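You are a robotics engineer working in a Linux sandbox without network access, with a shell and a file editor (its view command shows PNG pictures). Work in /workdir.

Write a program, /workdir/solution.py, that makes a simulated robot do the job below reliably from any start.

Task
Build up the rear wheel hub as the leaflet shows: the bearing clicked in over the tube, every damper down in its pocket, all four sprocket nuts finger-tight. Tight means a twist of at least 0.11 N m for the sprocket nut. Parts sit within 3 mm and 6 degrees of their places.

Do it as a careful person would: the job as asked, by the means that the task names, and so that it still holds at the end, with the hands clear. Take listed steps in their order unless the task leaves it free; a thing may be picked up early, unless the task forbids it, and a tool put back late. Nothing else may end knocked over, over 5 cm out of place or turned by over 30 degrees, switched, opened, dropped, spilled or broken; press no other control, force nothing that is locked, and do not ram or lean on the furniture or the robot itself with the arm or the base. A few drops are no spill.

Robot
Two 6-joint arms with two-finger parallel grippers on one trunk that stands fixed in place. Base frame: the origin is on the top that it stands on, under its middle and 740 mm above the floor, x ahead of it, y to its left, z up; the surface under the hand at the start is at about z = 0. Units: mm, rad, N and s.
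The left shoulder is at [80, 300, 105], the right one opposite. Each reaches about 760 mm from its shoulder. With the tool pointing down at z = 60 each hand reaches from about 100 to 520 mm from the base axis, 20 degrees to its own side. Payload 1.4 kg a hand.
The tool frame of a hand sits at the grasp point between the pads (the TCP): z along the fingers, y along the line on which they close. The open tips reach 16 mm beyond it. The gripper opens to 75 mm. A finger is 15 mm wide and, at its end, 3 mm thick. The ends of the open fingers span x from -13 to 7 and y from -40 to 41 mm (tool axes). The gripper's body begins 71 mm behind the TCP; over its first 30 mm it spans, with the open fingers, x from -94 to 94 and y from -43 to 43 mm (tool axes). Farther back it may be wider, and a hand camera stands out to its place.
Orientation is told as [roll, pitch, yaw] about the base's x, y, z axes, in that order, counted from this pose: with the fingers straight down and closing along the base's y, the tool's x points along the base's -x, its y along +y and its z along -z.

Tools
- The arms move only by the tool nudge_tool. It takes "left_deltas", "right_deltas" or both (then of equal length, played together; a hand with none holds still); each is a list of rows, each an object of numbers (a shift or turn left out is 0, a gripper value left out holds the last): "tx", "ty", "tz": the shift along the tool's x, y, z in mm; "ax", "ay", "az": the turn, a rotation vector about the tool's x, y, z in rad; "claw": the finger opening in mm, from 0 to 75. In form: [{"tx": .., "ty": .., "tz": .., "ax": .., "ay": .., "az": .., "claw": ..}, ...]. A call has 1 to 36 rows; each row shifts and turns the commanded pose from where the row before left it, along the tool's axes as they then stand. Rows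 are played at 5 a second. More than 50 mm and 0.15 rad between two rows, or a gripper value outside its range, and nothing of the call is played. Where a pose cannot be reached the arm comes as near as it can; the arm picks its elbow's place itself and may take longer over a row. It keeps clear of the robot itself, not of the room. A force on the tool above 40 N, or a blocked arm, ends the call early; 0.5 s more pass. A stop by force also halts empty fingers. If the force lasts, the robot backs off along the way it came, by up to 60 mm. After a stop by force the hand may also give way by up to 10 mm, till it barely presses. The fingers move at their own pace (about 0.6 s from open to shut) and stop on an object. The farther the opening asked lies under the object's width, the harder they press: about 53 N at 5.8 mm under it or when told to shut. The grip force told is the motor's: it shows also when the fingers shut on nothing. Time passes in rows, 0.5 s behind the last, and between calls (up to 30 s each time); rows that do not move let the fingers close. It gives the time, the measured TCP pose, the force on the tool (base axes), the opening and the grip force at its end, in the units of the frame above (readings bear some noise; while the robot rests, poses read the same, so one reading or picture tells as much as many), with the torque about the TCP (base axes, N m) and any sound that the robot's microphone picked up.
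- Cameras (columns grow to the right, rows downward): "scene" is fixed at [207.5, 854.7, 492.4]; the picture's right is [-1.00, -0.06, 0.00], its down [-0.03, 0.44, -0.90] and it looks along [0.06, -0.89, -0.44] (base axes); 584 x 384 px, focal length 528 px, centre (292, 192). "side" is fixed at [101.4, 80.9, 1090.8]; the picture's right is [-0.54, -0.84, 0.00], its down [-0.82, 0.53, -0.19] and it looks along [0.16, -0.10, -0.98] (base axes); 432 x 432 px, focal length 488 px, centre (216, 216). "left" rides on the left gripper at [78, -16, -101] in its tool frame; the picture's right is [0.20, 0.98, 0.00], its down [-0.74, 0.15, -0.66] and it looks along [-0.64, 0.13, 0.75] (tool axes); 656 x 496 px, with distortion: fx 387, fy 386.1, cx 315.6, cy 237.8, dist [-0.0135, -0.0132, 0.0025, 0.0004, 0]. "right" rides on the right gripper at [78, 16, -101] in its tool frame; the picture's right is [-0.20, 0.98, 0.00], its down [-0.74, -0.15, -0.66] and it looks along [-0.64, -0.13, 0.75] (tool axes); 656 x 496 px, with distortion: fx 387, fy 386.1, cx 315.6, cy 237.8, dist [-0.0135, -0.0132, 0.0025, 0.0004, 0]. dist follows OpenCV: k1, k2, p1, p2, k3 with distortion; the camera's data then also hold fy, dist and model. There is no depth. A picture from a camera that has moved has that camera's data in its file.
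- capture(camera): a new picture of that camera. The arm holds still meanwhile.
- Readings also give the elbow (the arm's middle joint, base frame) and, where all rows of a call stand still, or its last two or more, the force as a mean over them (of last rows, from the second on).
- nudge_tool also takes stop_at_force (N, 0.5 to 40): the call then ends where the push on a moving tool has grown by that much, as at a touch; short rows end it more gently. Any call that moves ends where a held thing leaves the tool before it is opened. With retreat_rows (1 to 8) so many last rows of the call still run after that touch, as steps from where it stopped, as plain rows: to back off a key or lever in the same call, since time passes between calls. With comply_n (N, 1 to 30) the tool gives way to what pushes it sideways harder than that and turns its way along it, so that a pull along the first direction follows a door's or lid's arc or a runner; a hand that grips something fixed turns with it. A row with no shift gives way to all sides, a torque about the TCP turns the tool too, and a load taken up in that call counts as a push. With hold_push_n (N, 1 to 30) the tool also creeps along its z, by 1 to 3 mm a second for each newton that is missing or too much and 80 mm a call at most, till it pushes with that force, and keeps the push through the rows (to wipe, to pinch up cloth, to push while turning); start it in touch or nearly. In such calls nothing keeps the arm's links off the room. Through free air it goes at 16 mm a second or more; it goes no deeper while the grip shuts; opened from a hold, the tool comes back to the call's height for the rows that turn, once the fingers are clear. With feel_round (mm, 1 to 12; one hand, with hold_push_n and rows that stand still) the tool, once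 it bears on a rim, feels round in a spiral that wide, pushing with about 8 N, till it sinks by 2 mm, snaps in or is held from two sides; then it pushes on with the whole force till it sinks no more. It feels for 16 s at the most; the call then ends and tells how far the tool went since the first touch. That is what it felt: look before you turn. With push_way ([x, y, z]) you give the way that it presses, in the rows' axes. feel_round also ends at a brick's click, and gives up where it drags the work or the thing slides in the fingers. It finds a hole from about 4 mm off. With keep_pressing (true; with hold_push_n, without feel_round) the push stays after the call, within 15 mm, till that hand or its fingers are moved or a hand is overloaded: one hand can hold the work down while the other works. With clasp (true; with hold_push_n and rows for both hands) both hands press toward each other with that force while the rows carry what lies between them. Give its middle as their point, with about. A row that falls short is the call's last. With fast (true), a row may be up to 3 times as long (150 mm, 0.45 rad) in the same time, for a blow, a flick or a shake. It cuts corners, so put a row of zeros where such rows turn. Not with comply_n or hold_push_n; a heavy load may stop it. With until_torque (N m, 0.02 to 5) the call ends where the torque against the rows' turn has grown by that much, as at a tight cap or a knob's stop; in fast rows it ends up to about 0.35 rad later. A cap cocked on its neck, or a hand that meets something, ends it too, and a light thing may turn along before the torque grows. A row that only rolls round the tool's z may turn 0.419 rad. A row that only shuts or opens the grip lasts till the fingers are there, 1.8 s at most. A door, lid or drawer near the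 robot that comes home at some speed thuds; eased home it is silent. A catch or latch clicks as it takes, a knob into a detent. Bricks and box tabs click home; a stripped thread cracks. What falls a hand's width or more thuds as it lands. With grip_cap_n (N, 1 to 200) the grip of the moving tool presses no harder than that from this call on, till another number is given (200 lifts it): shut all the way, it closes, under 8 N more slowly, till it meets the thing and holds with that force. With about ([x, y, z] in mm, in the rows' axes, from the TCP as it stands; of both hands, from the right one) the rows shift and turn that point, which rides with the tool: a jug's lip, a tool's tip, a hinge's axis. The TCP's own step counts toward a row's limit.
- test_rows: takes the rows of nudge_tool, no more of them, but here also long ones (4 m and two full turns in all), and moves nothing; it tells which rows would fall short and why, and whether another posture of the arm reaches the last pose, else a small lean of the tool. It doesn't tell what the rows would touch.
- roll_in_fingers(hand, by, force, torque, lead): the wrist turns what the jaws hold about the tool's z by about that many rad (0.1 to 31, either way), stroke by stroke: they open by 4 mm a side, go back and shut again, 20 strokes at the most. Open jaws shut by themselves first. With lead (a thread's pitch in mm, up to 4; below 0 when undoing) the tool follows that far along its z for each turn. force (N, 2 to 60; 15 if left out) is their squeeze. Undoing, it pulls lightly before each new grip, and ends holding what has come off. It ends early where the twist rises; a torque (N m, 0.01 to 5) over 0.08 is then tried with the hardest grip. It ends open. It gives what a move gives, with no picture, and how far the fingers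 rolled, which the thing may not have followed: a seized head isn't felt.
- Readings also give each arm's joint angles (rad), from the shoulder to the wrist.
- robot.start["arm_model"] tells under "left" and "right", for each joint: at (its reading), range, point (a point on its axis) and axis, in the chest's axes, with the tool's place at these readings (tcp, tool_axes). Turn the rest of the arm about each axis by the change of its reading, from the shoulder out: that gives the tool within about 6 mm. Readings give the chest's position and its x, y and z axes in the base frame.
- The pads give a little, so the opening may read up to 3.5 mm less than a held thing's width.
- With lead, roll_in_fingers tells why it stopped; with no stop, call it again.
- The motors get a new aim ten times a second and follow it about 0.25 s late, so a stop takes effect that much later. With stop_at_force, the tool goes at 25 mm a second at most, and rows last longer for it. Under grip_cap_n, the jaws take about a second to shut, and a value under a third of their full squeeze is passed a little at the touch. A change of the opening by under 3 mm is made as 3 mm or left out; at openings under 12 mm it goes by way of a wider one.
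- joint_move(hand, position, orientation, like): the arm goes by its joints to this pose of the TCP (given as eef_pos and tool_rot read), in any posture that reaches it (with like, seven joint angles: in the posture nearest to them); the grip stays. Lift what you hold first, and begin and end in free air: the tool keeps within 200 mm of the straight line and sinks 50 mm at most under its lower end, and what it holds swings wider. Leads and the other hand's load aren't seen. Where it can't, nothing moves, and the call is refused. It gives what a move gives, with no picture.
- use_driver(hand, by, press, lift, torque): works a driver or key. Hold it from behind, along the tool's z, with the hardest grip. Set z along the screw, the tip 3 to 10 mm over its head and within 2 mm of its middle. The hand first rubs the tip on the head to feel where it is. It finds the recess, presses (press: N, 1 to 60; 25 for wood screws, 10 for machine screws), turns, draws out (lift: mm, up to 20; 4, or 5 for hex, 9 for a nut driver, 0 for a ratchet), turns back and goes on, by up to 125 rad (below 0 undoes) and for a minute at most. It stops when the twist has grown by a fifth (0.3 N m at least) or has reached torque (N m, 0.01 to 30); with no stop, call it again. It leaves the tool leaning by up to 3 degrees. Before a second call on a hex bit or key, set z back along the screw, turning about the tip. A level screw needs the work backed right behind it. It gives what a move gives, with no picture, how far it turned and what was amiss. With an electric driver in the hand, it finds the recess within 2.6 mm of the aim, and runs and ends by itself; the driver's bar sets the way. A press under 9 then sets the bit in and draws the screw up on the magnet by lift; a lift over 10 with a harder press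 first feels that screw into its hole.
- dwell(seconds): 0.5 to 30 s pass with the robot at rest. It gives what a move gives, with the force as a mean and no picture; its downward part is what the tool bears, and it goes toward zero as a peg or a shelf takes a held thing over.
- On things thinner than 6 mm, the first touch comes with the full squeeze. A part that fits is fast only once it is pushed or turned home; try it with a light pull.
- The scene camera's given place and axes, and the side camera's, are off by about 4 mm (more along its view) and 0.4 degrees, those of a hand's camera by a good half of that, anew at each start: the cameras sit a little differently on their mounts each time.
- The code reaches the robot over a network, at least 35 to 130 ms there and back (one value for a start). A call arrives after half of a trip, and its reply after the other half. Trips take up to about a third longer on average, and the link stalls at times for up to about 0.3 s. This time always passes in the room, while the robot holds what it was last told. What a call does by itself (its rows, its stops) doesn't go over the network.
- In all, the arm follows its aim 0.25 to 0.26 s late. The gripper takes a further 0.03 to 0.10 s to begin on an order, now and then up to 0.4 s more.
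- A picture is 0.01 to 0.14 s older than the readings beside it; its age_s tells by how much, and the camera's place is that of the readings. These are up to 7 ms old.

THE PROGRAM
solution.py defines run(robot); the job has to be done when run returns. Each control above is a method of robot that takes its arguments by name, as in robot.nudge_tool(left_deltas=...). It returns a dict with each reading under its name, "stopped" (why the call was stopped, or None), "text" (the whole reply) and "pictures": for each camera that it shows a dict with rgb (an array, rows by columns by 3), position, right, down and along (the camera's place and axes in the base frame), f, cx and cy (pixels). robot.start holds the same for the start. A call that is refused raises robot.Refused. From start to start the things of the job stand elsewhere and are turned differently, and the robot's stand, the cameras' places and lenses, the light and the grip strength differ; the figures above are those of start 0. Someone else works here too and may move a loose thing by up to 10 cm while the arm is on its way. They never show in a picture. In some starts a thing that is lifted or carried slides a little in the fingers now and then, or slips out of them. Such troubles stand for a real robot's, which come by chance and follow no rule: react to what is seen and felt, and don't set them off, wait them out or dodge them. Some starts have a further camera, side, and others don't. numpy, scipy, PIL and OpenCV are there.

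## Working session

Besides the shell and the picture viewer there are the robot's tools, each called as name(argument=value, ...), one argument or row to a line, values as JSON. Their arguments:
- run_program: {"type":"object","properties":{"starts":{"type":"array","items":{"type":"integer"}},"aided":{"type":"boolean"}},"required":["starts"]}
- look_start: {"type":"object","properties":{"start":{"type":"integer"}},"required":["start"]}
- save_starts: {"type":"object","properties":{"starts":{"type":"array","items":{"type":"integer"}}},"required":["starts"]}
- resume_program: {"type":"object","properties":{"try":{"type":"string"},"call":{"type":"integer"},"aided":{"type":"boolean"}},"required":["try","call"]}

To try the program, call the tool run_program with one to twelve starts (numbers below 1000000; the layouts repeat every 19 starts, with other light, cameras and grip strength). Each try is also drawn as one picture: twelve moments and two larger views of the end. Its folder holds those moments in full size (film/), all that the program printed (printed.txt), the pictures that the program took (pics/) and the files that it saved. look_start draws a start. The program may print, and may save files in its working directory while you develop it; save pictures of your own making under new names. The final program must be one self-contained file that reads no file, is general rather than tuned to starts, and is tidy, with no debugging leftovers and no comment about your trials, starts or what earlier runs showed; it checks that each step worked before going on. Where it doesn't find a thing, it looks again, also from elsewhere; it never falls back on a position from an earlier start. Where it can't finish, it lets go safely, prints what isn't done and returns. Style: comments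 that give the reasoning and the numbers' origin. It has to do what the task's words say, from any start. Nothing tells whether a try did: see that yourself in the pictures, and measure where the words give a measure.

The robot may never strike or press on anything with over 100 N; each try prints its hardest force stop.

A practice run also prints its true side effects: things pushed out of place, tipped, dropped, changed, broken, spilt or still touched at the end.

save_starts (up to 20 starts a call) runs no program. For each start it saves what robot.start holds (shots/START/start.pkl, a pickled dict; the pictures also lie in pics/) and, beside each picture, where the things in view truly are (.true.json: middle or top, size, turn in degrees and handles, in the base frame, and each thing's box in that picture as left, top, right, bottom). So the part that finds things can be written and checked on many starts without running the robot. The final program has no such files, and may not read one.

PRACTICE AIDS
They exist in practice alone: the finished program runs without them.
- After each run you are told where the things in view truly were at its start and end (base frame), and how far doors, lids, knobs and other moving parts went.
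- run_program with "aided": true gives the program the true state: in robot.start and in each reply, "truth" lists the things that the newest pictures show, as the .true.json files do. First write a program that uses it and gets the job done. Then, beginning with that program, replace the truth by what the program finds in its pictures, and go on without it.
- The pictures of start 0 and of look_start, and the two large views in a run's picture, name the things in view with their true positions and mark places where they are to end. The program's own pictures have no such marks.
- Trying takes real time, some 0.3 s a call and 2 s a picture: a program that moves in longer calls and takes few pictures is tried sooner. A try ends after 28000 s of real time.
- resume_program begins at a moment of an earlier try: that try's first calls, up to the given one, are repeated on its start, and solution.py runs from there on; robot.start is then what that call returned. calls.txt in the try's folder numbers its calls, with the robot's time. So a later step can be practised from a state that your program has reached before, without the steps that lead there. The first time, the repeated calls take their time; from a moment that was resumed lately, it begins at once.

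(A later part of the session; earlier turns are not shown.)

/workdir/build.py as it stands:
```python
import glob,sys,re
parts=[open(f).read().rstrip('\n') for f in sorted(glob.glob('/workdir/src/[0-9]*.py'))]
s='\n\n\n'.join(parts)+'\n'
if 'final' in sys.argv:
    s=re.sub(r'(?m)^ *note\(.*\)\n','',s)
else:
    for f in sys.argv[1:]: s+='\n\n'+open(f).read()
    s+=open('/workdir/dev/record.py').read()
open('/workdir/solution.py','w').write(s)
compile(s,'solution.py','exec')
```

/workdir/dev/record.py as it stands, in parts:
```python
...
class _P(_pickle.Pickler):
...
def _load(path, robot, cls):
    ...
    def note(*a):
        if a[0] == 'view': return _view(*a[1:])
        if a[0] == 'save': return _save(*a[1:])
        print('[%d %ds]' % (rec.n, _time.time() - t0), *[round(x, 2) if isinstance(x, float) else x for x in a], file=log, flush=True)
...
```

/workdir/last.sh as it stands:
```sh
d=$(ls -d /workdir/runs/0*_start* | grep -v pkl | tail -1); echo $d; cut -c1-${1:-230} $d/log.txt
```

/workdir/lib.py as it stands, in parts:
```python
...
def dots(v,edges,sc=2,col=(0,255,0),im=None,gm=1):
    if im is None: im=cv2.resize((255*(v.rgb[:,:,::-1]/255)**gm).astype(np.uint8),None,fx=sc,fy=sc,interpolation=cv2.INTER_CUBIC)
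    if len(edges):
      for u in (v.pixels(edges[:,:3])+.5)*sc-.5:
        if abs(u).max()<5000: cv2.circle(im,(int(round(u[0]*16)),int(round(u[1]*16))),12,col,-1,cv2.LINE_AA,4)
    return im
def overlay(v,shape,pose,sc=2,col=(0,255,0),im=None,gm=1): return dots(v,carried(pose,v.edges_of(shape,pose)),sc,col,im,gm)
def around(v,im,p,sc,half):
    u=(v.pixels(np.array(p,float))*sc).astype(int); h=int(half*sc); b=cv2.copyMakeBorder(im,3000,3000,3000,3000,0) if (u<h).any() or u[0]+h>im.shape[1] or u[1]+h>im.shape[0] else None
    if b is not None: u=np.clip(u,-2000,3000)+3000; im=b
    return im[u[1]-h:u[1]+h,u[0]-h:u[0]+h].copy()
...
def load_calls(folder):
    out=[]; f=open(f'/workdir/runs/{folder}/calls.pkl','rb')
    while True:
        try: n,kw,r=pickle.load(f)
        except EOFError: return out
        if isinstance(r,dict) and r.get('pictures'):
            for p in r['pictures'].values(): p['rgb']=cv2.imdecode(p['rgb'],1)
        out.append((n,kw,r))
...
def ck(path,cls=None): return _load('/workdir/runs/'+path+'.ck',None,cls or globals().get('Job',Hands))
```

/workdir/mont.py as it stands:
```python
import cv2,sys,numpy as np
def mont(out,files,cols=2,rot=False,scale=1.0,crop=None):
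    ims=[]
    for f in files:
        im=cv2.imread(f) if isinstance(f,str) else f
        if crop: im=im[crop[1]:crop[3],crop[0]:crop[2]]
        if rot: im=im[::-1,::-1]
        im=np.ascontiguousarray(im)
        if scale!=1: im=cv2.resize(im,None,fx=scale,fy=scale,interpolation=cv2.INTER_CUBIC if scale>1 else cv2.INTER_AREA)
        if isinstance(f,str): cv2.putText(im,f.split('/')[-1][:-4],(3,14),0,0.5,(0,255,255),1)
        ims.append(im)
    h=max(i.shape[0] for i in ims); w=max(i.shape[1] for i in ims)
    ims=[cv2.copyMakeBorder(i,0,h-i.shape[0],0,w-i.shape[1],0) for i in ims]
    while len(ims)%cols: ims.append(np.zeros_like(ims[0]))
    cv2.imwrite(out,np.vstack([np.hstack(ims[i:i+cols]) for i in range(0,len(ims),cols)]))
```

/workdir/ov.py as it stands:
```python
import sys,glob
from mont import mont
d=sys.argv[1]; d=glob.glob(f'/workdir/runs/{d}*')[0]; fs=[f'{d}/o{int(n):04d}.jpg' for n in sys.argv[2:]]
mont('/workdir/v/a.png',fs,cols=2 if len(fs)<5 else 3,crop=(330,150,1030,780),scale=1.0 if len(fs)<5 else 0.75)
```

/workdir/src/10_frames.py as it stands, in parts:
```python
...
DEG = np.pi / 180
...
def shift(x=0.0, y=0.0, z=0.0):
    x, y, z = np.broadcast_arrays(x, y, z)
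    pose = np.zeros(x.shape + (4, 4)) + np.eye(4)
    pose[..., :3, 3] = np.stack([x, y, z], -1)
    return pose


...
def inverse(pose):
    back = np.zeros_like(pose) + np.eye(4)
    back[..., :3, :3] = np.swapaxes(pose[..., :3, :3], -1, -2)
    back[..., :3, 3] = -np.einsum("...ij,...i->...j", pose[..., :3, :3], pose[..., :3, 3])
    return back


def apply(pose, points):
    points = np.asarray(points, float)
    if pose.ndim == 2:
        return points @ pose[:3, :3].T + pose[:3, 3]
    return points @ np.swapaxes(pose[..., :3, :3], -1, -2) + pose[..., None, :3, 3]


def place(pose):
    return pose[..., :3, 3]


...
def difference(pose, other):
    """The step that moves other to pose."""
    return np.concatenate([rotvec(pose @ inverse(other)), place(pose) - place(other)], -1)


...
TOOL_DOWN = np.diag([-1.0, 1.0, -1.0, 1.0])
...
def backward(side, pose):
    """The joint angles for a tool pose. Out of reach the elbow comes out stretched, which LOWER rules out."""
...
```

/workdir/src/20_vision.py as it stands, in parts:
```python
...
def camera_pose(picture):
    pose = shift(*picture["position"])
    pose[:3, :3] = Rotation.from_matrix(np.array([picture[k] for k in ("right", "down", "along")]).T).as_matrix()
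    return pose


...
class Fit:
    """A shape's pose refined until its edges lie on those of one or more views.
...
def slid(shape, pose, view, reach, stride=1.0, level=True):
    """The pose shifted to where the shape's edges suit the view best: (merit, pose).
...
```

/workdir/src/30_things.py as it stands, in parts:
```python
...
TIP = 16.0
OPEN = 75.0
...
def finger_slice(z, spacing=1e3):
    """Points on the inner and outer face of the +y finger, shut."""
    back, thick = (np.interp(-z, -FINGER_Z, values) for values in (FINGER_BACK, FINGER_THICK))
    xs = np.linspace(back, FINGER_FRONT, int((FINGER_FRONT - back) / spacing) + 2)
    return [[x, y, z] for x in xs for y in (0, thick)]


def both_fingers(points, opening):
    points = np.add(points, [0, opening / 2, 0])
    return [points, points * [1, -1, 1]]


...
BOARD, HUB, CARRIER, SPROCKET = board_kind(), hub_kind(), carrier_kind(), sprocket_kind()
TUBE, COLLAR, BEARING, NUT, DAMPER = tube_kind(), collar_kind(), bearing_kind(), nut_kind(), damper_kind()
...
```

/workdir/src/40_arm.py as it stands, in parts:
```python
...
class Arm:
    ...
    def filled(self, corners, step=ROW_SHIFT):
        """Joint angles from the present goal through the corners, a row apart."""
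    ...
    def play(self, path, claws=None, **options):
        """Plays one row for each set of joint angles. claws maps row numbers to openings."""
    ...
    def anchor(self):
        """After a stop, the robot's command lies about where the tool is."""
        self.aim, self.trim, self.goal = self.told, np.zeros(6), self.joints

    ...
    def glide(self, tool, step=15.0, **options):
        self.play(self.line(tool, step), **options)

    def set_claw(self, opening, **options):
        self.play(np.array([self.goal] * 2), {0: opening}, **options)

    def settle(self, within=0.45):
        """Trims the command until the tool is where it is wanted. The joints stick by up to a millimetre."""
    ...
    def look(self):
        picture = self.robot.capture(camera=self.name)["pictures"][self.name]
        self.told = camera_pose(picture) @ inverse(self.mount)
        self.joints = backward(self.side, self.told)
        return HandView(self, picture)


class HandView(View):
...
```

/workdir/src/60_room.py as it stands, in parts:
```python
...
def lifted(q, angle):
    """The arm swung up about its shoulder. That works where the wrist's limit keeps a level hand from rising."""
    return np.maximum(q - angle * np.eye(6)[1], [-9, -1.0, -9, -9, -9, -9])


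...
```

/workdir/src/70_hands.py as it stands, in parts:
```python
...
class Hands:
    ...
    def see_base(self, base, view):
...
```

```bash
cd /workdir; cat dev/e1.py dev/e2.py dev/record.py lib.py; ./last.sh; python3 ov.py 012 114 117 122; ls start0/pics
```

```text
def rnd(z): return shift(z=z) @ turn(Z, np.arange(24) * 15 * DEG)
def four(z): return shift(z=z) @ turn(Z, np.arange(4) * 90 * DEG)
def run(robot):
    H = _load('/workdir/runs/008_start2/survey.ck', robot, Hands)
    of = lambda k: [t for t in H.room.things if t.kind is k and t not in H.assembly]
    def put(part, seat):
        plan = H.planner.direct(part, seat)[0]; arm = plan.arm
        note('PLAN', part.kind.name, arm.name, plan.grip.lean / DEG, plan.cost)
        H.take(part, plan); note('save', H, part.kind.name + '_taken'); H.enter(arm, plan); H.let_go(arm, plan.grip.width + 5); H.withdraw(arm, plan)
        H.assembly.append(part); v = arm.look(); H.see_base(seat.base, v); note('save', H, part.kind.name + '_in')
    t = of(TUBE)[0]; put(t, Seat(H.hub, rnd(SEAT_FLOOR), 14, 44)); t.pose = H.hub.pose @ shift(z=12)
    put(of(BEARING)[0], Seat(H.hub, rnd(BOSS_TOP + 2), 3.5, 9.7))
def rnd(z): return shift(z=z) @ turn(Z, np.arange(24) * 15 * DEG)
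def four(z): return shift(z=z) @ turn(Z, np.arange(4) * 90 * DEG)
def run(robot):
    H = _load('/workdir/runs/010_start2/bearing_in.ck', robot, Hands)
    of = lambda k: [t for t in H.room.things if t.kind is k and t not in H.assembly]
    b = H.assembly[-1]; arm = H.arms[1]
    tool = b.pose @ TOOL_DOWN; tool[:3, 3] = apply(H.hub.pose, [0, 0, 73 + TIP]); 
    arm.set_claw(22); arm.glide(shift(z=3) @ tool); arm.settle()
    for d in [4, 8, 12, 14, 16, 18, 20, 22, 24, 26, 28]:
        try: arm.glide(shift(z=-d) @ tool, 2)
        except Blocked: break
        note('press', d, difference(arm.tool, tool) * [57, 57, 57, 1, 1, 1], arm.reply['left_contact_force'])
        if d in (16, 20): note('view', arm.look(), H.hub)
        if arm.reply['left_contact_force'][2] > 36: break
    arm.glide(shift(z=10) @ tool, 6); arm.play(arm.filled([lifted(arm.goal, 0.08)]), {0: OPEN})
    v = arm.look(); H.see_base(H.hub, v); b.pose = H.hub.pose @ shift(z=56); note('save', H, 'pressed')


# ---- development only: records every call and reply
import pickle as _pickle, sys as _sys, time as _time, traceback as _traceback, io as _io, os as _os
_run = run
class _Recorder:
    def __init__(s, robot):
        s.robot, s.Refused, s.start = robot, robot.Refused, robot.start
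        s.file = open('calls.pkl', 'wb'); s.n = 0; s.dump('start', {}, robot.start)
    def dump(s, name, kw, r):
        if isinstance(r, dict) and r.get('pictures'):
            r = dict(r, pictures={k: dict(p, rgb=cv2.imencode('.png', p['rgb'])[1]) for k, p in r['pictures'].items() if k in ('left', 'right')})
        _pickle.dump((name, kw, r), s.file); s.file.flush()
    def __getattr__(s, name):
        def call(**kw):
            s.n += 1
            try: r = getattr(s.robot, name)(**kw)
            except s.Refused as e:
                s.dump(name, kw, 'REFUSED ' + str(e)); raise
            s.dump(name, kw, r)
            extra = [l for l in r['text'].split('\n') if l and not l.startswith(('left_', 'right_', 'chest', 'time_s', 'every row', 'left joints', 'right joints'))]
            if extra and name != 'capture': note('    >', name, ' / '.join(extra)[:400])
            return r
        return call
class _P(_pickle.Pickler):
    def persistent_id(s, o):
        if isinstance(o, Kind): return ('kind', o.name)
        if type(o).__name__ in ('_Recorder', 'Replay'): return ('robot', 0)
        if isinstance(o, type) and globals().get(o.__name__) is o and o.__module__ == Kind.__module__: return ('class', o.__name__)
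        if isinstance(o, HandView):
            return ('view', o.arm.name, o.joints, o.finger_solids, dict(o.picture, rgb=cv2.imencode('.png', o.picture['rgb'])[1].tobytes()), id(o))
def _save(job, name):
    with open(name + '.ck', 'wb') as f: _P(f).dump((_rec.n, job.__dict__))
    note('checkpoint', name)
def _load(path, robot, cls):
    views = {}
    class U(_pickle.Unpickler):
        def persistent_load(s, p):
            if p[0] == 'kind': return globals()[p[1].upper()]
            if p[0] == 'robot': return robot
            if p[0] == 'class': return globals()[p[1]]
            if p[5] not in views:
                v = HandView.__new__(HandView); pic = dict(p[4], rgb=cv2.imdecode(np.frombuffer(p[4]['rgb'], np.uint8), 1))
                View.__init__(v, pic, None); v.arm, v.joints, v.finger_solids, v.picture = p[1], p[2], p[3], pic; views[p[5]] = v
            return views[p[5]]
    n, d = U(open(path, 'rb')).load(); job = cls.__new__(cls); job.__dict__.update(d)
    if robot is not None: robot.n = n
    for v in views.values(): v.arm = [a for a in job.arms if a.name == v.arm][0]; v.behind([])
    return job
_shots = {}
def _view(view, thing):
    sc = 2; key = _rec.n
    im = _shots.get(key)
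    if im is None: _shots.clear(); im = _shots[key] = cv2.resize(view.rgb[:, :, ::-1], None, fx=sc, fy=sc, interpolation=cv2.INTER_CUBIC)
    E = carried(thing.pose, view.edges_of(thing.kind.shape, thing.pose))
    for u in (view.pixels(E[:, :3]) + .5) * sc - .5 if len(E) else []:
        cv2.circle(im, (int(u[0] * 16), int(u[1] * 16)), 14, (0, 255, 0) if thing.kind in FEET else (0, 0, 255), -1, cv2.LINE_AA, 4)
    cv2.imwrite('o%04d.jpg' % key, im[:780][::-1, ::-1], [cv2.IMWRITE_JPEG_QUALITY, 88])
def run(robot):
    global note, _rec
    _rec = rec = _Recorder(robot); log = open('log.txt', 'w'); t0 = _time.time()
    np.set_printoptions(suppress=True, linewidth=250, precision=2, legacy='1.25')
    def note(*a):
        if a[0] == 'view': return _view(*a[1:])
        if a[0] == 'save': return _save(*a[1:])
        print('[%d %ds]' % (rec.n, _time.time() - t0), *[round(x, 2) if isinstance(x, float) else x for x in a], file=log, flush=True)
    try: _run(rec)
    except Exception:
        note(_traceback.format_exc()); print(_traceback.format_exc()[-700:])
    note('end')
# dev: loads all src parts into this namespace
import glob,pickle,json,time
for _f in sorted(glob.glob('/workdir/src/[1-9]*.py')): exec(compile(open(_f).read(),_f,'exec'))
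np.set_printoptions(suppress=True,linewidth=200,precision=2)
from mont import mont
def tool_of(p,R):
    T=shift(*p); T[:3,:3]=R; return T
def dots(v,edges,sc=2,col=(0,255,0),im=None,gm=1):
    if im is None: im=cv2.resize((255*(v.rgb[:,:,::-1]/255)**gm).astype(np.uint8),None,fx=sc,fy=sc,interpolation=cv2.INTER_CUBIC)
    if len(edges):
      for u in (v.pixels(edges[:,:3])+.5)*sc-.5:
        if abs(u).max()<5000: cv2.circle(im,(int(round(u[0]*16)),int(round(u[1]*16))),12,col,-1,cv2.LINE_AA,4)
    return im
def overlay(v,shape,pose,sc=2,col=(0,255,0),im=None,gm=1): return dots(v,carried(pose,v.edges_of(shape,pose)),sc,col,im,gm)
def around(v,im,p,sc,half):
    u=(v.pixels(np.array(p,float))*sc).astype(int); h=int(half*sc); b=cv2.copyMakeBorder(im,3000,3000,3000,3000,0) if (u<h).any() or u[0]+h>im.shape[1] or u[1]+h>im.shape[0] else None
    if b is not None: u=np.clip(u,-2000,3000)+3000; im=b
    return im[u[1]-h:u[1]+h,u[0]-h:u[0]+h].copy()
def shape_ba(make,g0,items,spread,reaches,gsd):
    """items: list of [views, pose, expected]; refines shared shape parameters g and poses"""
    g=np.array(g0,float); P6=np.diag(np.array(spread,float)**-2.)
    for reach in reaches:
        H=np.diag(np.array(gsd,float)**-2.); b=H@(g-g0); keep=[]; shares=[]
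        for it in items:
            views,pose,exp=it[:3]; A=P6.copy(); bx=P6@difference(pose,exp); B=np.zeros((6,len(g)))
            for v in views:
                full=make(g,v); eye=apply(inverse(pose),place(v.pose)); E=v.edges_of(full,pose)
                if len(E)<3: continue
                d=np.linalg.norm(E[:,None,:3]-full.edges[None,:,:3],axis=2) if len(full.inner)==0 else np.linalg.norm(E[:,None,:3]-np.vstack([full.edges,full.inner])[None,:,:3],axis=2)
                idx=d.argmin(1); ok=d.min(1)<1e-6; E=E[ok]; idx=idx[ok]
                px,n,found=v.match(carried(pose,E),reach); f=Fit.__new__(Fit); f.pose=pose
                e,J=f.linearised(v,E[found,:3],px[found],n[found]); w=1/(1+(e/max(.5,reach/4))**2); shares.append(np.exp(-e**2).sum()/len(E))
                Jg=[]
                for j in range(len(g)):
                    s2=make(g+np.eye(len(g))[j]*.01,v); Jg.append((f.linearised(v,np.vstack([s2.edges,s2.inner])[idx][found,:3],px[found],n[found])[0]-e)/.01)
                Jg=np.array(Jg).T; A+=J.T@(J*w[:,None]); bx+=J.T@(w*e); B+=J.T@(Jg*w[:,None]); H+=Jg.T@(Jg*w[:,None]); b+=Jg.T@(w*e)
            Ai=np.linalg.inv(A); H-=B.T@Ai@B; b-=B.T@Ai@bx; keep.append((Ai,B,bx))
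        dg=-np.linalg.solve(H,b); g=g+dg
        for it,(Ai,B,bx) in zip(items,keep): it[1]=moved(it[1],-Ai@(bx+B@dg))
    print('share',np.mean(shares).round(2),np.min(shares).round(2),g)
    return g
def load_calls(folder):
    out=[]; f=open(f'/workdir/runs/{folder}/calls.pkl','rb')
    while True:
        try: n,kw,r=pickle.load(f)
        except EOFError: return out
        if isinstance(r,dict) and r.get('pictures'):
            for p in r['pictures'].values(): p['rgb']=cv2.imdecode(p['rgb'],1)
        out.append((n,kw,r))
class EndOfReplay(BaseException): pass
class Replay:
    """plays back a recorded run; strict=False ignores differing arguments"""
    class Refused(Exception): pass
    def __init__(s,folder,strict=False):
        s.calls=load_calls(folder); s.start=s.calls[0][2]; s.n=0; s.strict=strict
    def __getattr__(s,name):
        def call(**kw):
            if s.n+1>=len(s.calls) or s.calls[s.n+1][0]!=name: raise EndOfReplay(s.n)
            s.n+=1; r=s.calls[s.n][2]
            if isinstance(r,str): raise s.Refused(r)
            return r
        return call
def survey_views(folder):
    R=Replay(folder); arms={k:Arm(R,k) for k in ('left','right')}; views=[]; truth={}
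    for n,kw,r in R.calls:
        for t in (r.get('truth') or []) if isinstance(r,dict) else []: truth[(t['name'],tuple(t['centre']))]=t
        if n=='capture':
            a=arms[kw['camera']]; R.calls[R.n+1:R.n+1]=[]; p=r['pictures'][a.name]
            a.joints=backward(a.side,camera_pose(p)@inverse(a.mount)); views.append(HandView(a,p))
    return R,list(arms.values()),views,list(truth.values())
def note(*a): print(*a)
NAMES={'black rubber damper':'damper','sprocket nut':'nut','long distance tube':'tube','sprocket carrier':'carrier','gold sprocket':'sprocket','short black axle collar':'collar','orange wheel bearing':'bearing','rear wheel hub':'hub','hub parts board':'board'}
def calibrated(s):
    R,arms,views,truth=survey_views(f'007_start{s}')
    A,P=pickle.load(open(f'/workdir/runs/007_start{s}/cal.pkl','rb'))
    for a,(e,f) in zip(arms,A): a.errors,a.fingers=e,f
    L={k:Thing(k,P[k.name]) for k in (BOARD,HUB,CARRIER,SPROCKET)}
    b=[t for t in truth if 'board' in t['name']][0]['centre']; W=L[BOARD].pose@shift(-b[0],-b[1],0)
    T=[(NAMES[t['name']],apply(W,t['centre']),t) for t in truth if NAMES.get(t['name']) in ('damper','nut','tube','collar','bearing')]
    for v in views: v.behind([L[HUB],L[CARRIER],L[SPROCKET]])
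    return arms,views,L,T,W
def bench_for(s):
    """room with the parts found in a recorded survey (cached)"""
    import os
    arms,views,L,T,W=calibrated(s); board=L[BOARD]; room=Room()
    room.things+=[board,L[HUB],L[CARRIER],L[SPROCKET],find_leaflet(views,board)]
    f=f'/workdir/runs/007_start{s}/parts.pkl'
    if not os.path.exists(f):
        F=find_parts(views,board,L[HUB].pose,room.besides(board),[TUBE,BEARING,COLLAR]+[DAMPER,NUT]*4)
        pickle.dump([(p.kind.name,p.pose) for p in F],open(f,'wb'))
    K={k.name:k for k in RESTS}; parts=[Thing(K[n],p) for n,p in pickle.load(open(f,'rb'))]
    room.things+=parts
    return arms,room,L,parts
_note=note
def run(robot): pass
exec(open('/workdir/dev/record.py').read())
def ck(path,cls=None): return _load('/workdir/runs/'+path+'.ck',None,cls or globals().get('Job',Hands))
/workdir/runs/012_start2
[109 7s] press 4 [ 0.13 -0.74  0.08  0.53  1.07  2.04] [0.7, -4.6, 13.8]
[110 11s] press 8 [ 0.06 -1.1   0.04  0.42  1.27  1.2 ] [-0.2, -4.0, 20.4]
[111 15s] press 12 [ 0.06 -1.1   0.04 -0.67  2.71 -0.96] [-2.3, -4.5, 24.8]
[112 19s] press 14 [ 0.   -1.2   0.05 -0.57  2.72 -1.35] [-3.1, -4.4, 26.8]
[113 23s] press 16 [ 0.   -1.2   0.05 -0.77  3.03 -2.65] [-2.7, -4.1, 27.5]
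[115 28s] press 18 [-0.05 -1.31 -0.   -0.77  2.84 -4.03] [-3.3, -3.9, 27.0]
[116 32s] press 20 [ 0.18 -1.24 -0.01 -1.06  3.24 -5.22] [-2.7, -5.7, 30.4]
[118 36s] press 22 [ 0.22 -1.4   0.05 -1.16  3.33 -5.59] [-4.0, -5.5, 34.2]
[119 41s]     > nudge_tool stops so far: 1, the hardest at 41 N / stopped in row 2 (left hand): the force on the tool passed its limit at 41 N (the readings are from after the stop); the commanded pose is now the measured one
[120 44s]     > nudge_tool stops so far: 1, the hardest at 41 N
[121 46s]     > nudge_tool stops so far: 1, the hardest at 41 N
[122 47s]   base hub 0.8 157 [-0.11  0.09  0.04  0.2   0.55  0.56]
[122 48s] checkpoint pressed
[122 48s] end
000_left.json
000_left.png
000_right.json
000_right.png
000_scene.json
000_scene.png
000_side.json
000_side.png
```

View /workdir/v/a.png

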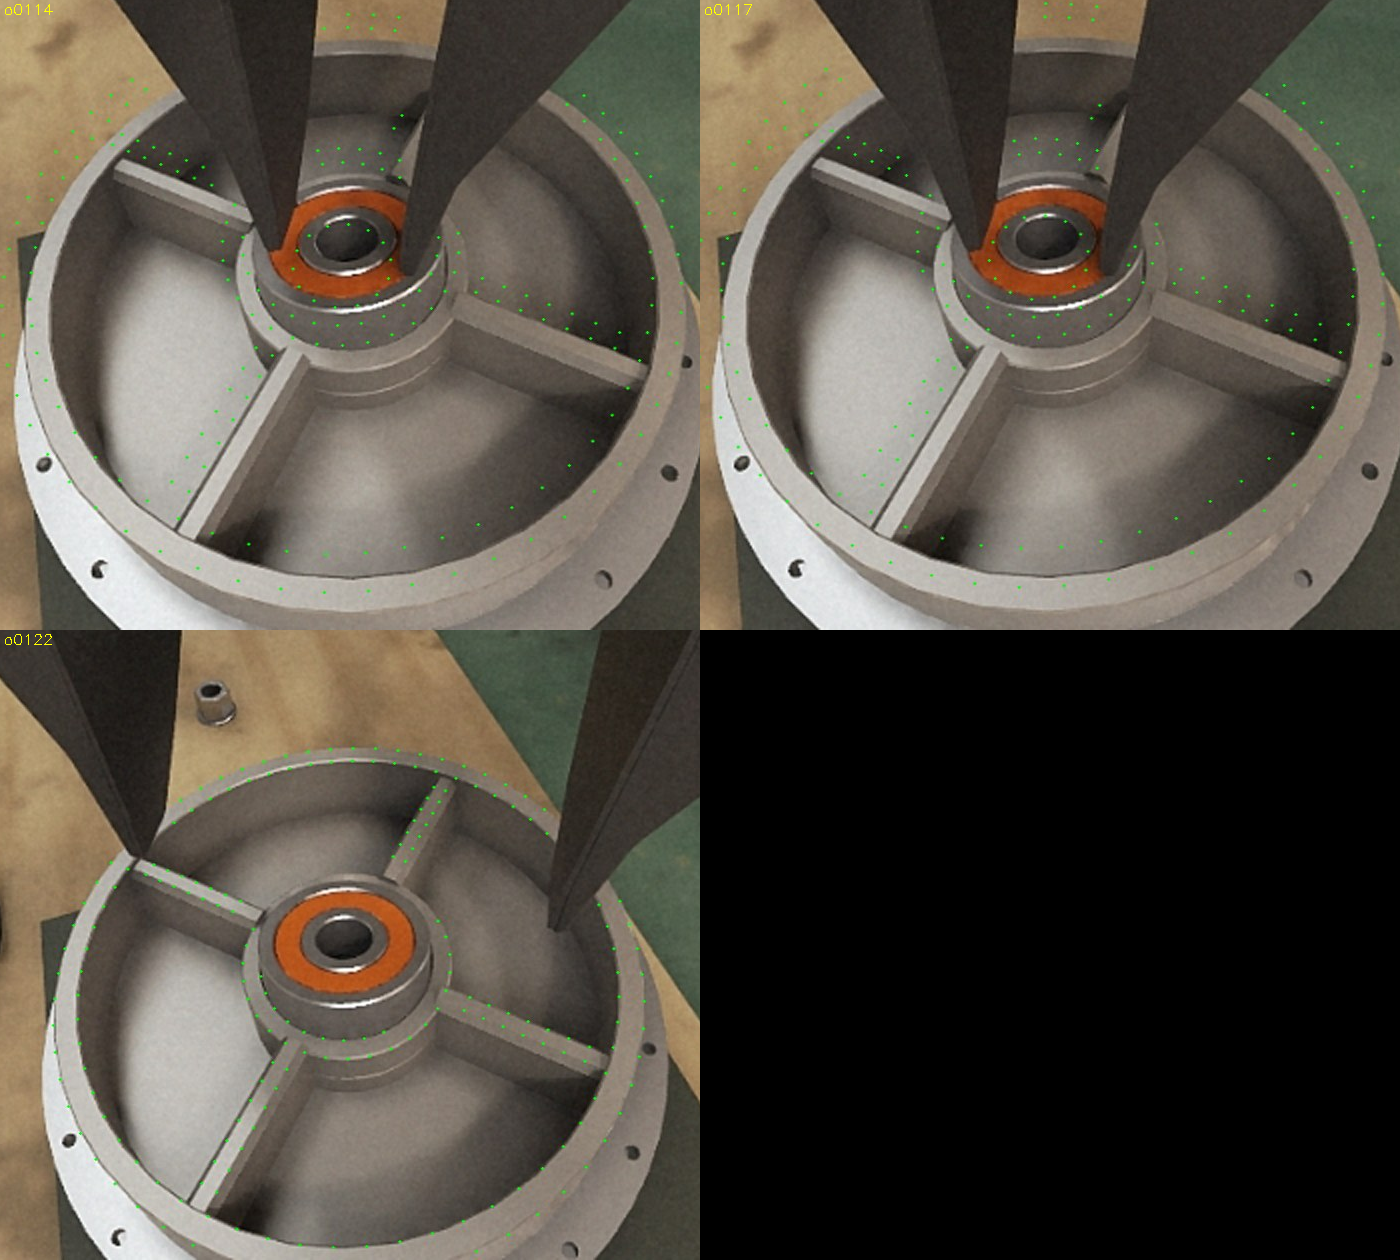

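```bash
cd /workdir; cat > dev/e2.py <<'E'
def run(robot):
    H = _load('/workdir/runs/010_start2/bearing_in.ck', robot, Hands)
    b = H.assembly[-1]; arm = H.arms[1]
    tool = b.pose @ TOOL_DOWN; tool[:3, 3] = apply(H.hub.pose, [0, 0, 73 + TIP]); 
    arm.set_claw(22); arm.glide(shift(z=3) @ tool); arm.settle()
    arm.glide(shift(z=-2) @ tool, 2)
    for f in [12, 20, 30, 30]:
        try: arm.play(np.array([arm.goal] * 12), hold_push_n=f)
        except Blocked: break
        note('press', f, difference(arm.tool, tool) * [57, 57, 57, 1, 1, 1], arm.reply['left_contact_force'], arm.reply['text'])
        note('view', arm.look(), H.hub)
    arm.anchor()
    arm.glide(shift(z=25) @ arm.tool, 6); arm.play(arm.filled([lifted(arm.goal, 0.08)]), {0: OPEN})
    v = arm.look(); H.see_base(H.hub, v); b.pose = H.hub.pose @ shift(z=56); note('save', H, 'pressed')
E
python3 build.py dev/e2.py
```

```text
(no output)
```

resume_program(
  try="010_start2",
  call=106,
)

```text
start 2: the program ran to its end; ended at 144 s after 15 calls; force stops 0; side effects: none; picture: runs/013_start2/film.png
truly, at the start (base frame, mm): long distance tube middle [158.0, 65.0, 22.0], turned -9.0 degrees; black rubber damper middle [431.0, -15.0, 22.0], turned 162.0 degrees; black rubber damper middle [448.0, -117.0, 22.0], turned -152.0 degrees; black rubber damper middle [445.0, -228.0, 22.0], turned 149.0 degrees; black rubber damper middle [307.0, -295.0, 22.0], turned -122.0 degrees; sprocket carrier middle [280.0, 220.0, 33.0], turned -90.0 degrees; gold sprocket middle [392.0, 332.0, 29.0], turned -90.0 degrees; short black axle collar middle [223.0, -241.0, 24.0], turned -22.0 degrees; orange wheel bearing middle [127.0, -122.0, 6.0], turned -49.0 degrees; sprocket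 nut middle [323.0, -109.0, 19.0], turned 165.0 degrees; sprocket nut middle [422.0, 146.0, 19.0], turned 130.0 degrees; sprocket nut middle [119.0, -3.0, 7.0], turned -15.0 degrees; sprocket nut middle [299.0, -231.0, 19.0], turned 25.0 degrees; rear wheel hub middle [315.0, 60.0, 49.0], turned -90.0 degrees; hub parts board middle [350.0, 60.0, 13.0], turned -90.0 degrees; hub leaflet middle [628.0, 82.0, 133.0], turned -90.0 degrees
truly, at the end (base frame, mm): long distance tube middle [315.0, 60.0, 48.0], turned -74.0 degrees; black rubber damper middle [431.0, -15.0, 22.0], turned 162.0 degrees; black rubber damper middle [448.0, -117.0, 22.0], turned -152.0 degrees; black rubber damper middle [445.0, -228.0, 22.0], turned 149.0 degrees; black rubber damper middle [307.0, -295.0, 22.0], turned -122.0 degrees; sprocket carrier middle [280.0, 220.0, 33.0], turned -90.0 degrees; gold sprocket middle [392.0, 332.0, 29.0], turned -90.0 degrees; short black axle collar middle [223.0, -241.0, 24.0], turned -22.0 degrees; orange wheel bearing middle [315.0, 60.0, 80.0], turned 177.0 degrees; sprocket nut middle [323.0, -109.0, 19.0], turned 165.0 degrees; sprocket nut middle [422.0, 146.0, 19.0], turned 130.0 degrees; sprocket nut middle [119.0, -3.0, 7.0], turned -15.0 degrees; sprocket nut middle [299.0, -231.0, 19.0], turned 25.0 degrees; rear wheel hub middle [315.0, 60.0, 49.0], turned -90.0 degrees; hub parts board middle [350.0, 60.0, 13.0], turned -90.0 degrees; hub leaflet middle [628.0, 82.0, 133.0], turned -90.0 degrees
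```

```bash
cd /workdir; ./last.sh 400 | grep -v '^right\|^chest\|^left_joint\|^left_elbow\|^left_grip\|^left_tool'
```

```text
/workdir/runs/013_start2
[111 20s] press 12 [ 0.28 -0.95 -0.2   0.43  1.14  1.69] [-3.8, 1.0, 10.6] time_s: 131.1
left_eef_pos: [312.1, 63.8, 102.4]
left_contact_force: [-3.8, 1.0, 10.6]
left_mean force: [-1.58, -0.88, 13.17]
left_ft_torque: [0.11, 0.03, 0.01]
left joints allow a turn about the tool's z of: [0.698, -3.491]
[113 32s] press 20 [ 0.2  -1.1  -0.25  0.12  1.46  0.92] [-1.8, -2.7, 20.6] time_s: 134.2
left_eef_pos: [311.8, 64.1, 101.6]
left_contact_force: [-1.8, -2.7, 20.6]
left_mean force: [-1.62, -2.93, 20.32]
left_ft_torque: [0.3, 0.11, 0.02]
left joints allow a turn about the tool's z of: [0.698, -3.491]
[115 44s] press 30 [ 0.71 -1.35 -0.08 -1.93  2.87 -5.87] [-4.0, -4.0, 30.2] time_s: 137.4
left_eef_pos: [309.7, 65.5, 94.7]
left_contact_force: [-4.0, -4.0, 30.2]
left_mean force: [-3.72, -3.92, 27.96]
left_ft_torque: [0.28, 0.01, -0.03]
left joints allow a turn about the tool's z of: [0.698, -3.491]
[117 55s] press 30 [ 0.9  -1.46  0.09 -1.53  3.47 -6.83] [-4.4, -3.8, 33.8] time_s: 140.5
left_eef_pos: [310.1, 66.1, 93.7]
left_contact_force: [-4.4, -3.8, 33.8]
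left_mean force: [-4.81, -4.18, 31.55]
left_ft_torque: [0.24, -0.18, -0.02]
left joints allow a turn about the tool's z of: [0.698, -3.491]
[121 65s]   base hub 0.8 156 [-0.11  0.05 -0.04  0.14  0.12  0.94]
[121 65s] checkpoint pressed
[121 65s] end
```

```bash
cd /workdir; ls runs/013_start2 runs/013_start2/film; cat runs/013_start2/calls.txt | tail -20; python3 - <<'E'
import json
d=json.load(open('shots/2/pics/000_scene.true.json')) if False else None
import glob
print(glob.glob('shots/2/*')+glob.glob('shots/2/*/*'))
E
```

```text
runs/013_start2:
calls.pkl
calls.txt
film
film.png
log.txt
o0112.jpg
o0114.jpg
o0116.jpg
o0118.jpg
o0121.jpg
pics
pressed.ck
printed.txt
solution.py

runs/013_start2/film:
00_123s.png
01_123s.png
02_131s.png
03_131s.png
04_131s.png
05_131s.png
06_141s.png
07_141s.png
08_141s.png
09_141s.png
10_144s.png
11_144s.png
102 120.0 s nudge_tool
103 121.2 s nudge_tool
104 122.2 s nudge_tool
105 123.0 s nudge_tool
106 123.1 s capture
107 124.8 s nudge_tool
108 126.0 s nudge_tool
109 126.7 s nudge_tool
110 128.1 s nudge_tool
111 131.1 s nudge_tool
112 131.2 s capture
113 134.2 s nudge_tool
114 134.3 s capture
115 137.4 s nudge_tool
116 137.5 s capture
117 140.5 s nudge_tool
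118 140.6 s capture
119 142.2 s nudge_tool
120 143.5 s nudge_tool
121 143.6 s capture
['shots/2/start.pkl', 'shots/2/pics', 'shots/2/pics/000_scene.png', 'shots/2/pics/000_left.json', 'shots/2/pics/000_left.png', 'shots/2/pics/000_side.true.json', 'shots/2/pics/000_scene.json', 'shots/2/pics/000_scene.true.json', 'shots/2/pics/000_right.true.json', 'shots/2/pics/000_right.png', 'shots/2/pics/000_left.true.json', 'shots/2/pics/000_side.json', 'shots/2/pics/000_right.json', 'shots/2/pics/000_side.png']
```

View /workdir/runs/013_start2/film.png

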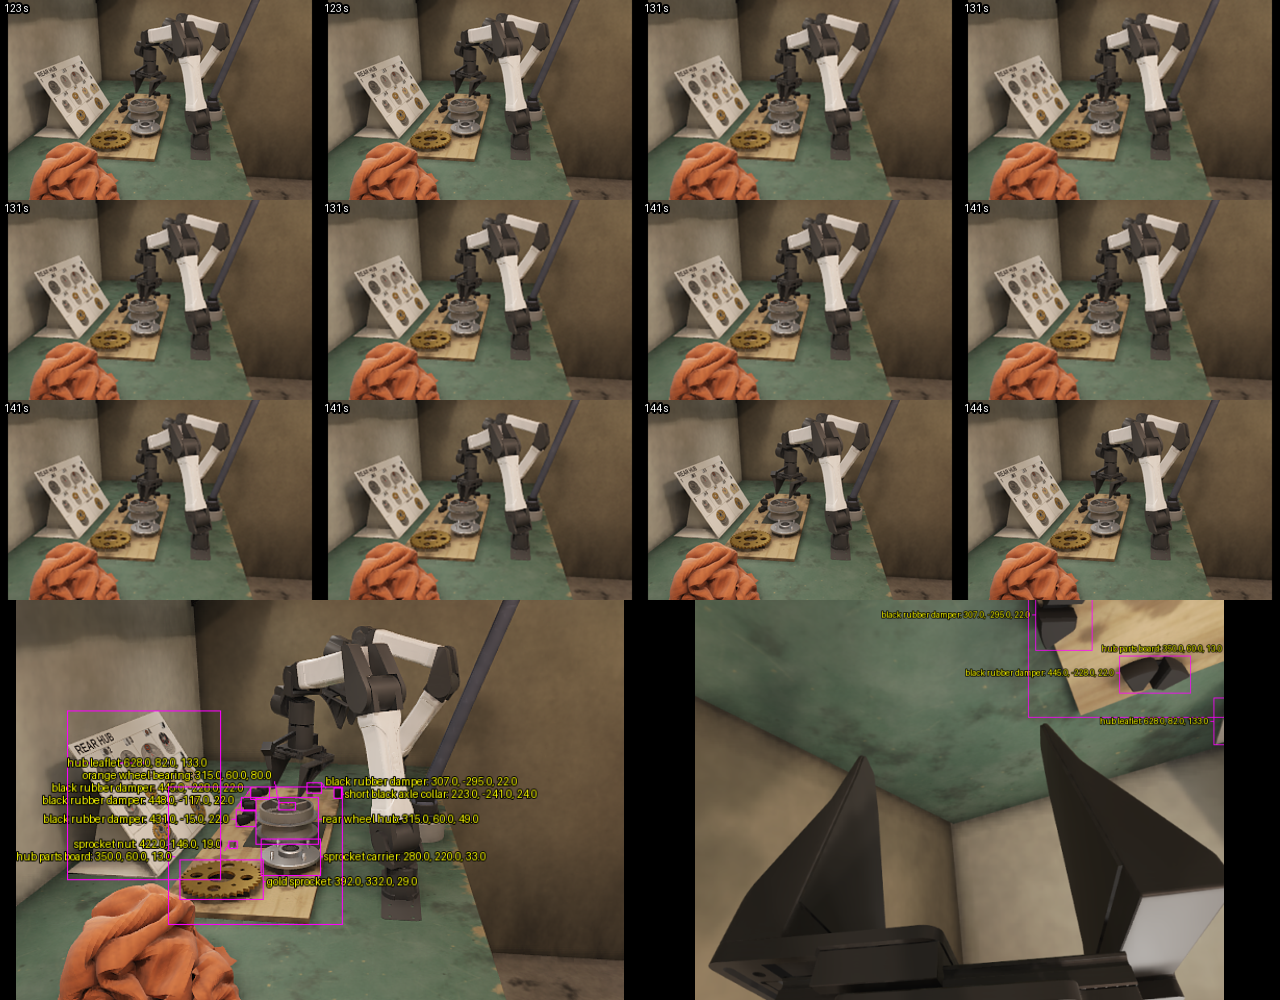

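```bash
cd /workdir; cat > t7.py <<'E'
exec(open('lib.py').read())
import sys
H=ck('010_start2/bearing_in'); arm=H.arms[1]
ims=[]
for run in sys.argv[1:]:
  calls=load_calls(run)
  for i,(n,kw,r) in enumerate(calls):
    if isinstance(r,dict) and 'left_gripper_width' in r: arm.opening=r['left_gripper_width']
    if n=='capture' or (n=='start' and 'left' in r.get('pictures',{})):
        p=r['pictures']['left']; arm.joints=backward(1,camera_pose(p)@inverse(arm.mount)); v=HandView(arm,p)
        s=slid(HUB.shape,H.hub.pose,v,30,1.5,level=False)[1]
        f=Fit(HUB.shape,s,[v],[.05]*3+[10]*3,(8,6,4,3,2,2))
        best=max((Fit(BEARING.shape,f.pose@shift(z=z),[v],[.05]*3+[.7,.7,5],(4,3,2,2)) for z in (54,56,58,60,62)),key=lambda f:f.count)
        rel=inverse(f.pose)@best.pose
        print(run,i,round(f.share,2),round(best.share,2),'bearing',place(rel),rel[:2,2]/DEG,'tip',apply(inverse(f.pose)@v.tool,[0,0,16]),(inverse(f.pose)@v.tool)[:2,2]/DEG,(inverse(f.pose)@v.tool)[:2,1], arm.opening)
        im=overlay(v,BEARING.shape,best.pose,4); ims.append(around(v,im,place(best.pose),4,80)[::-1,::-1])
cv2.imwrite('v/a.png',np.vstack([np.hstack(ims[:2]),np.hstack(ims[-2:])]))
E
python3 t7.py 013_start2
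```

```text
013_start2 0 0.74 0.44 bearing [ 0.13 -0.23 60.87] [-0.86 -3.36] tip [  0.51   0.86 106.46] [ 2.83 -4.55] [ 0.87 -0.49] 74.7
013_start2 6 0.73 0.45 bearing [ 0.18 -0.14 60.2 ] [-0.31 -1.9 ] tip [ 0.8   1.06 76.55] [1.69 0.38] [ 0.86 -0.51] 21.8
013_start2 8 0.74 0.47 bearing [-0.11 -0.58 59.74] [-0.13 -5.09] tip [ 0.78  1.1  76.47] [1.99 0.22] [ 0.86 -0.51] 21.8
013_start2 10 0.44 0.32 bearing [ 0.43  0.37 58.24] [1.6  1.07] tip [-2.34 -0.07 70.5 ] [ 1.51 -2.08] [ 0.86 -0.5 ] 21.8
013_start2 12 0.42 0.31 bearing [ 0.29  0.2  56.7 ] [1.14 0.54] tip [-2.3   0.13 69.75] [ 1.64 -2.06] [ 0.87 -0.5 ] 21.8
013_start2 15 0.73 0.48 bearing [-0.07 -0.17 60.22] [-0.69  0.24] tip [ -0.61   1.64 100.44] [ 3.32 -3.05] [ 0.86 -0.5 ] 74.7
```

View /workdir/v/a.png

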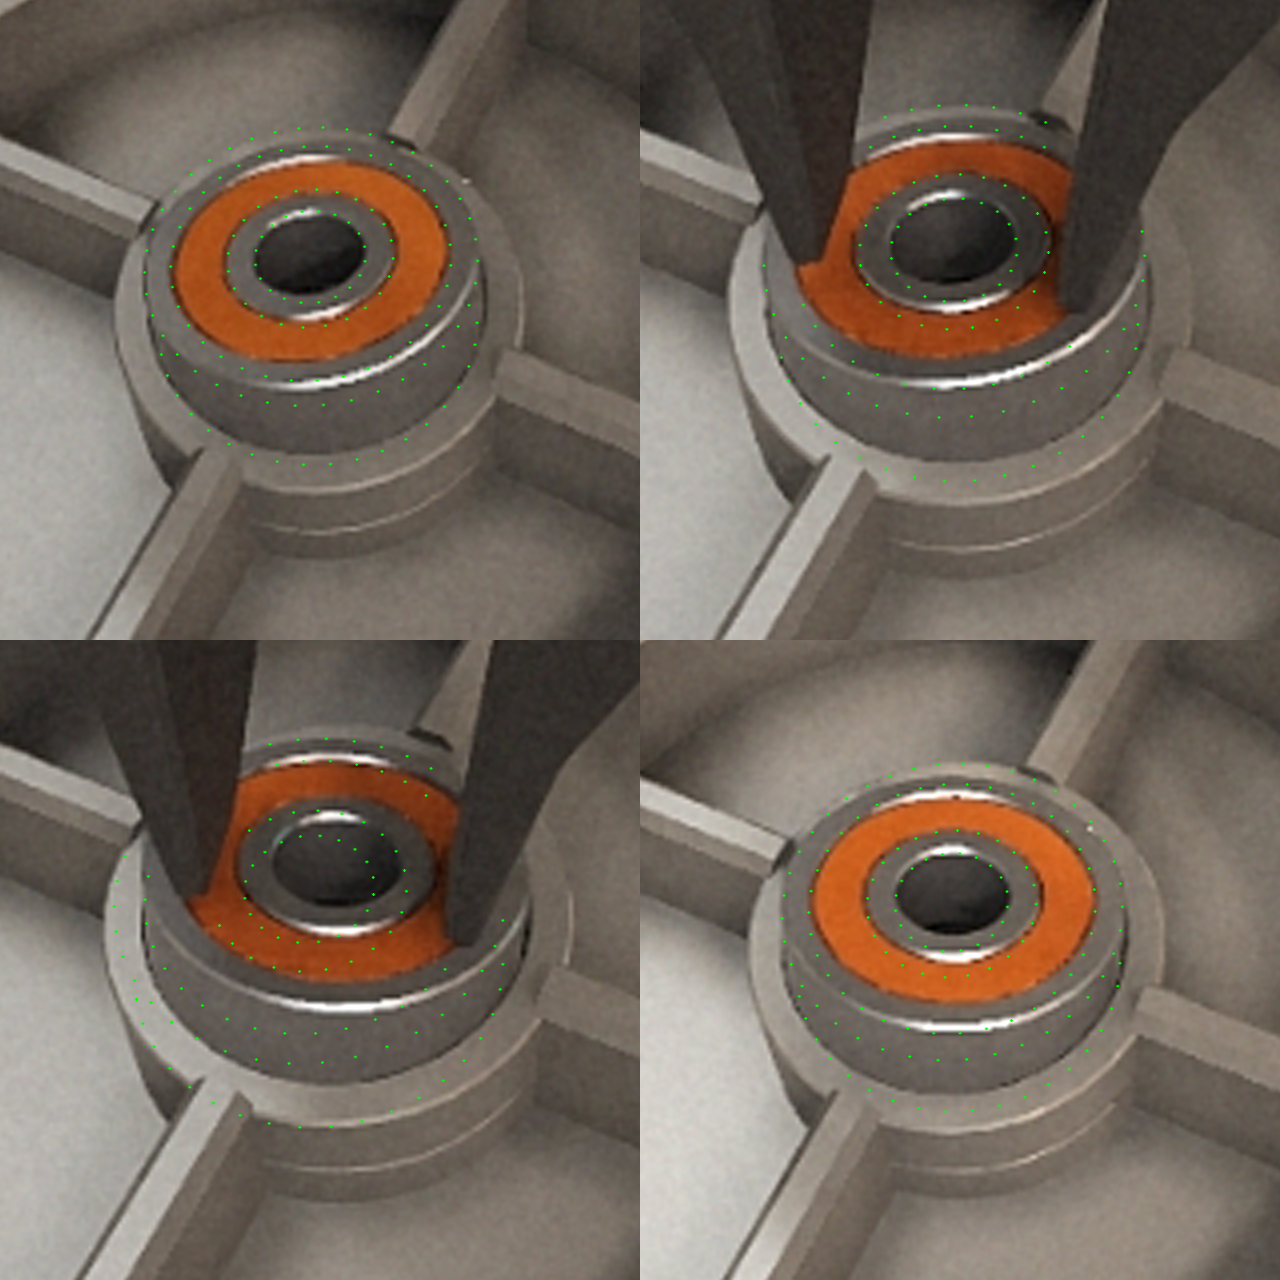

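```bash
cd /workdir; cat > t8.py <<'E'
exec(open('lib.py').read())
H=ck('010_start2/bearing_in'); arm=H.arms[1]
for a in H.arms: print(difference(a.mount@a.fingers,np.eye(4))*[57,57,57,1,1,1])
calls=load_calls('013_start2'); ims=[]
for i,op in ((8,21.8),(15,74.7)):
    p=calls[i][2]['pictures']['left']; arm.opening=op; arm.joints=backward(1,camera_pose(p)@inverse(arm.mount)); v=HandView(arm,p)
    pts=np.vstack(both_fingers(sum((finger_slice(z) for z in (16,11,0,-15,-30)),[]),op))
    im=dots(v,apply(v.tool,pts),3,gm=.6); ims.append(im[300:1200,400:1600][::-1,::-1])
cv2.imwrite('v/a.png',np.vstack(ims)[::1])
E
python3 t8.py
```

```text
[-0.26 -0.05 -0.12  3.65  2.54 -2.22]
[ 0.12 -0.06  0.32 -2.69  1.39  1.93]
```

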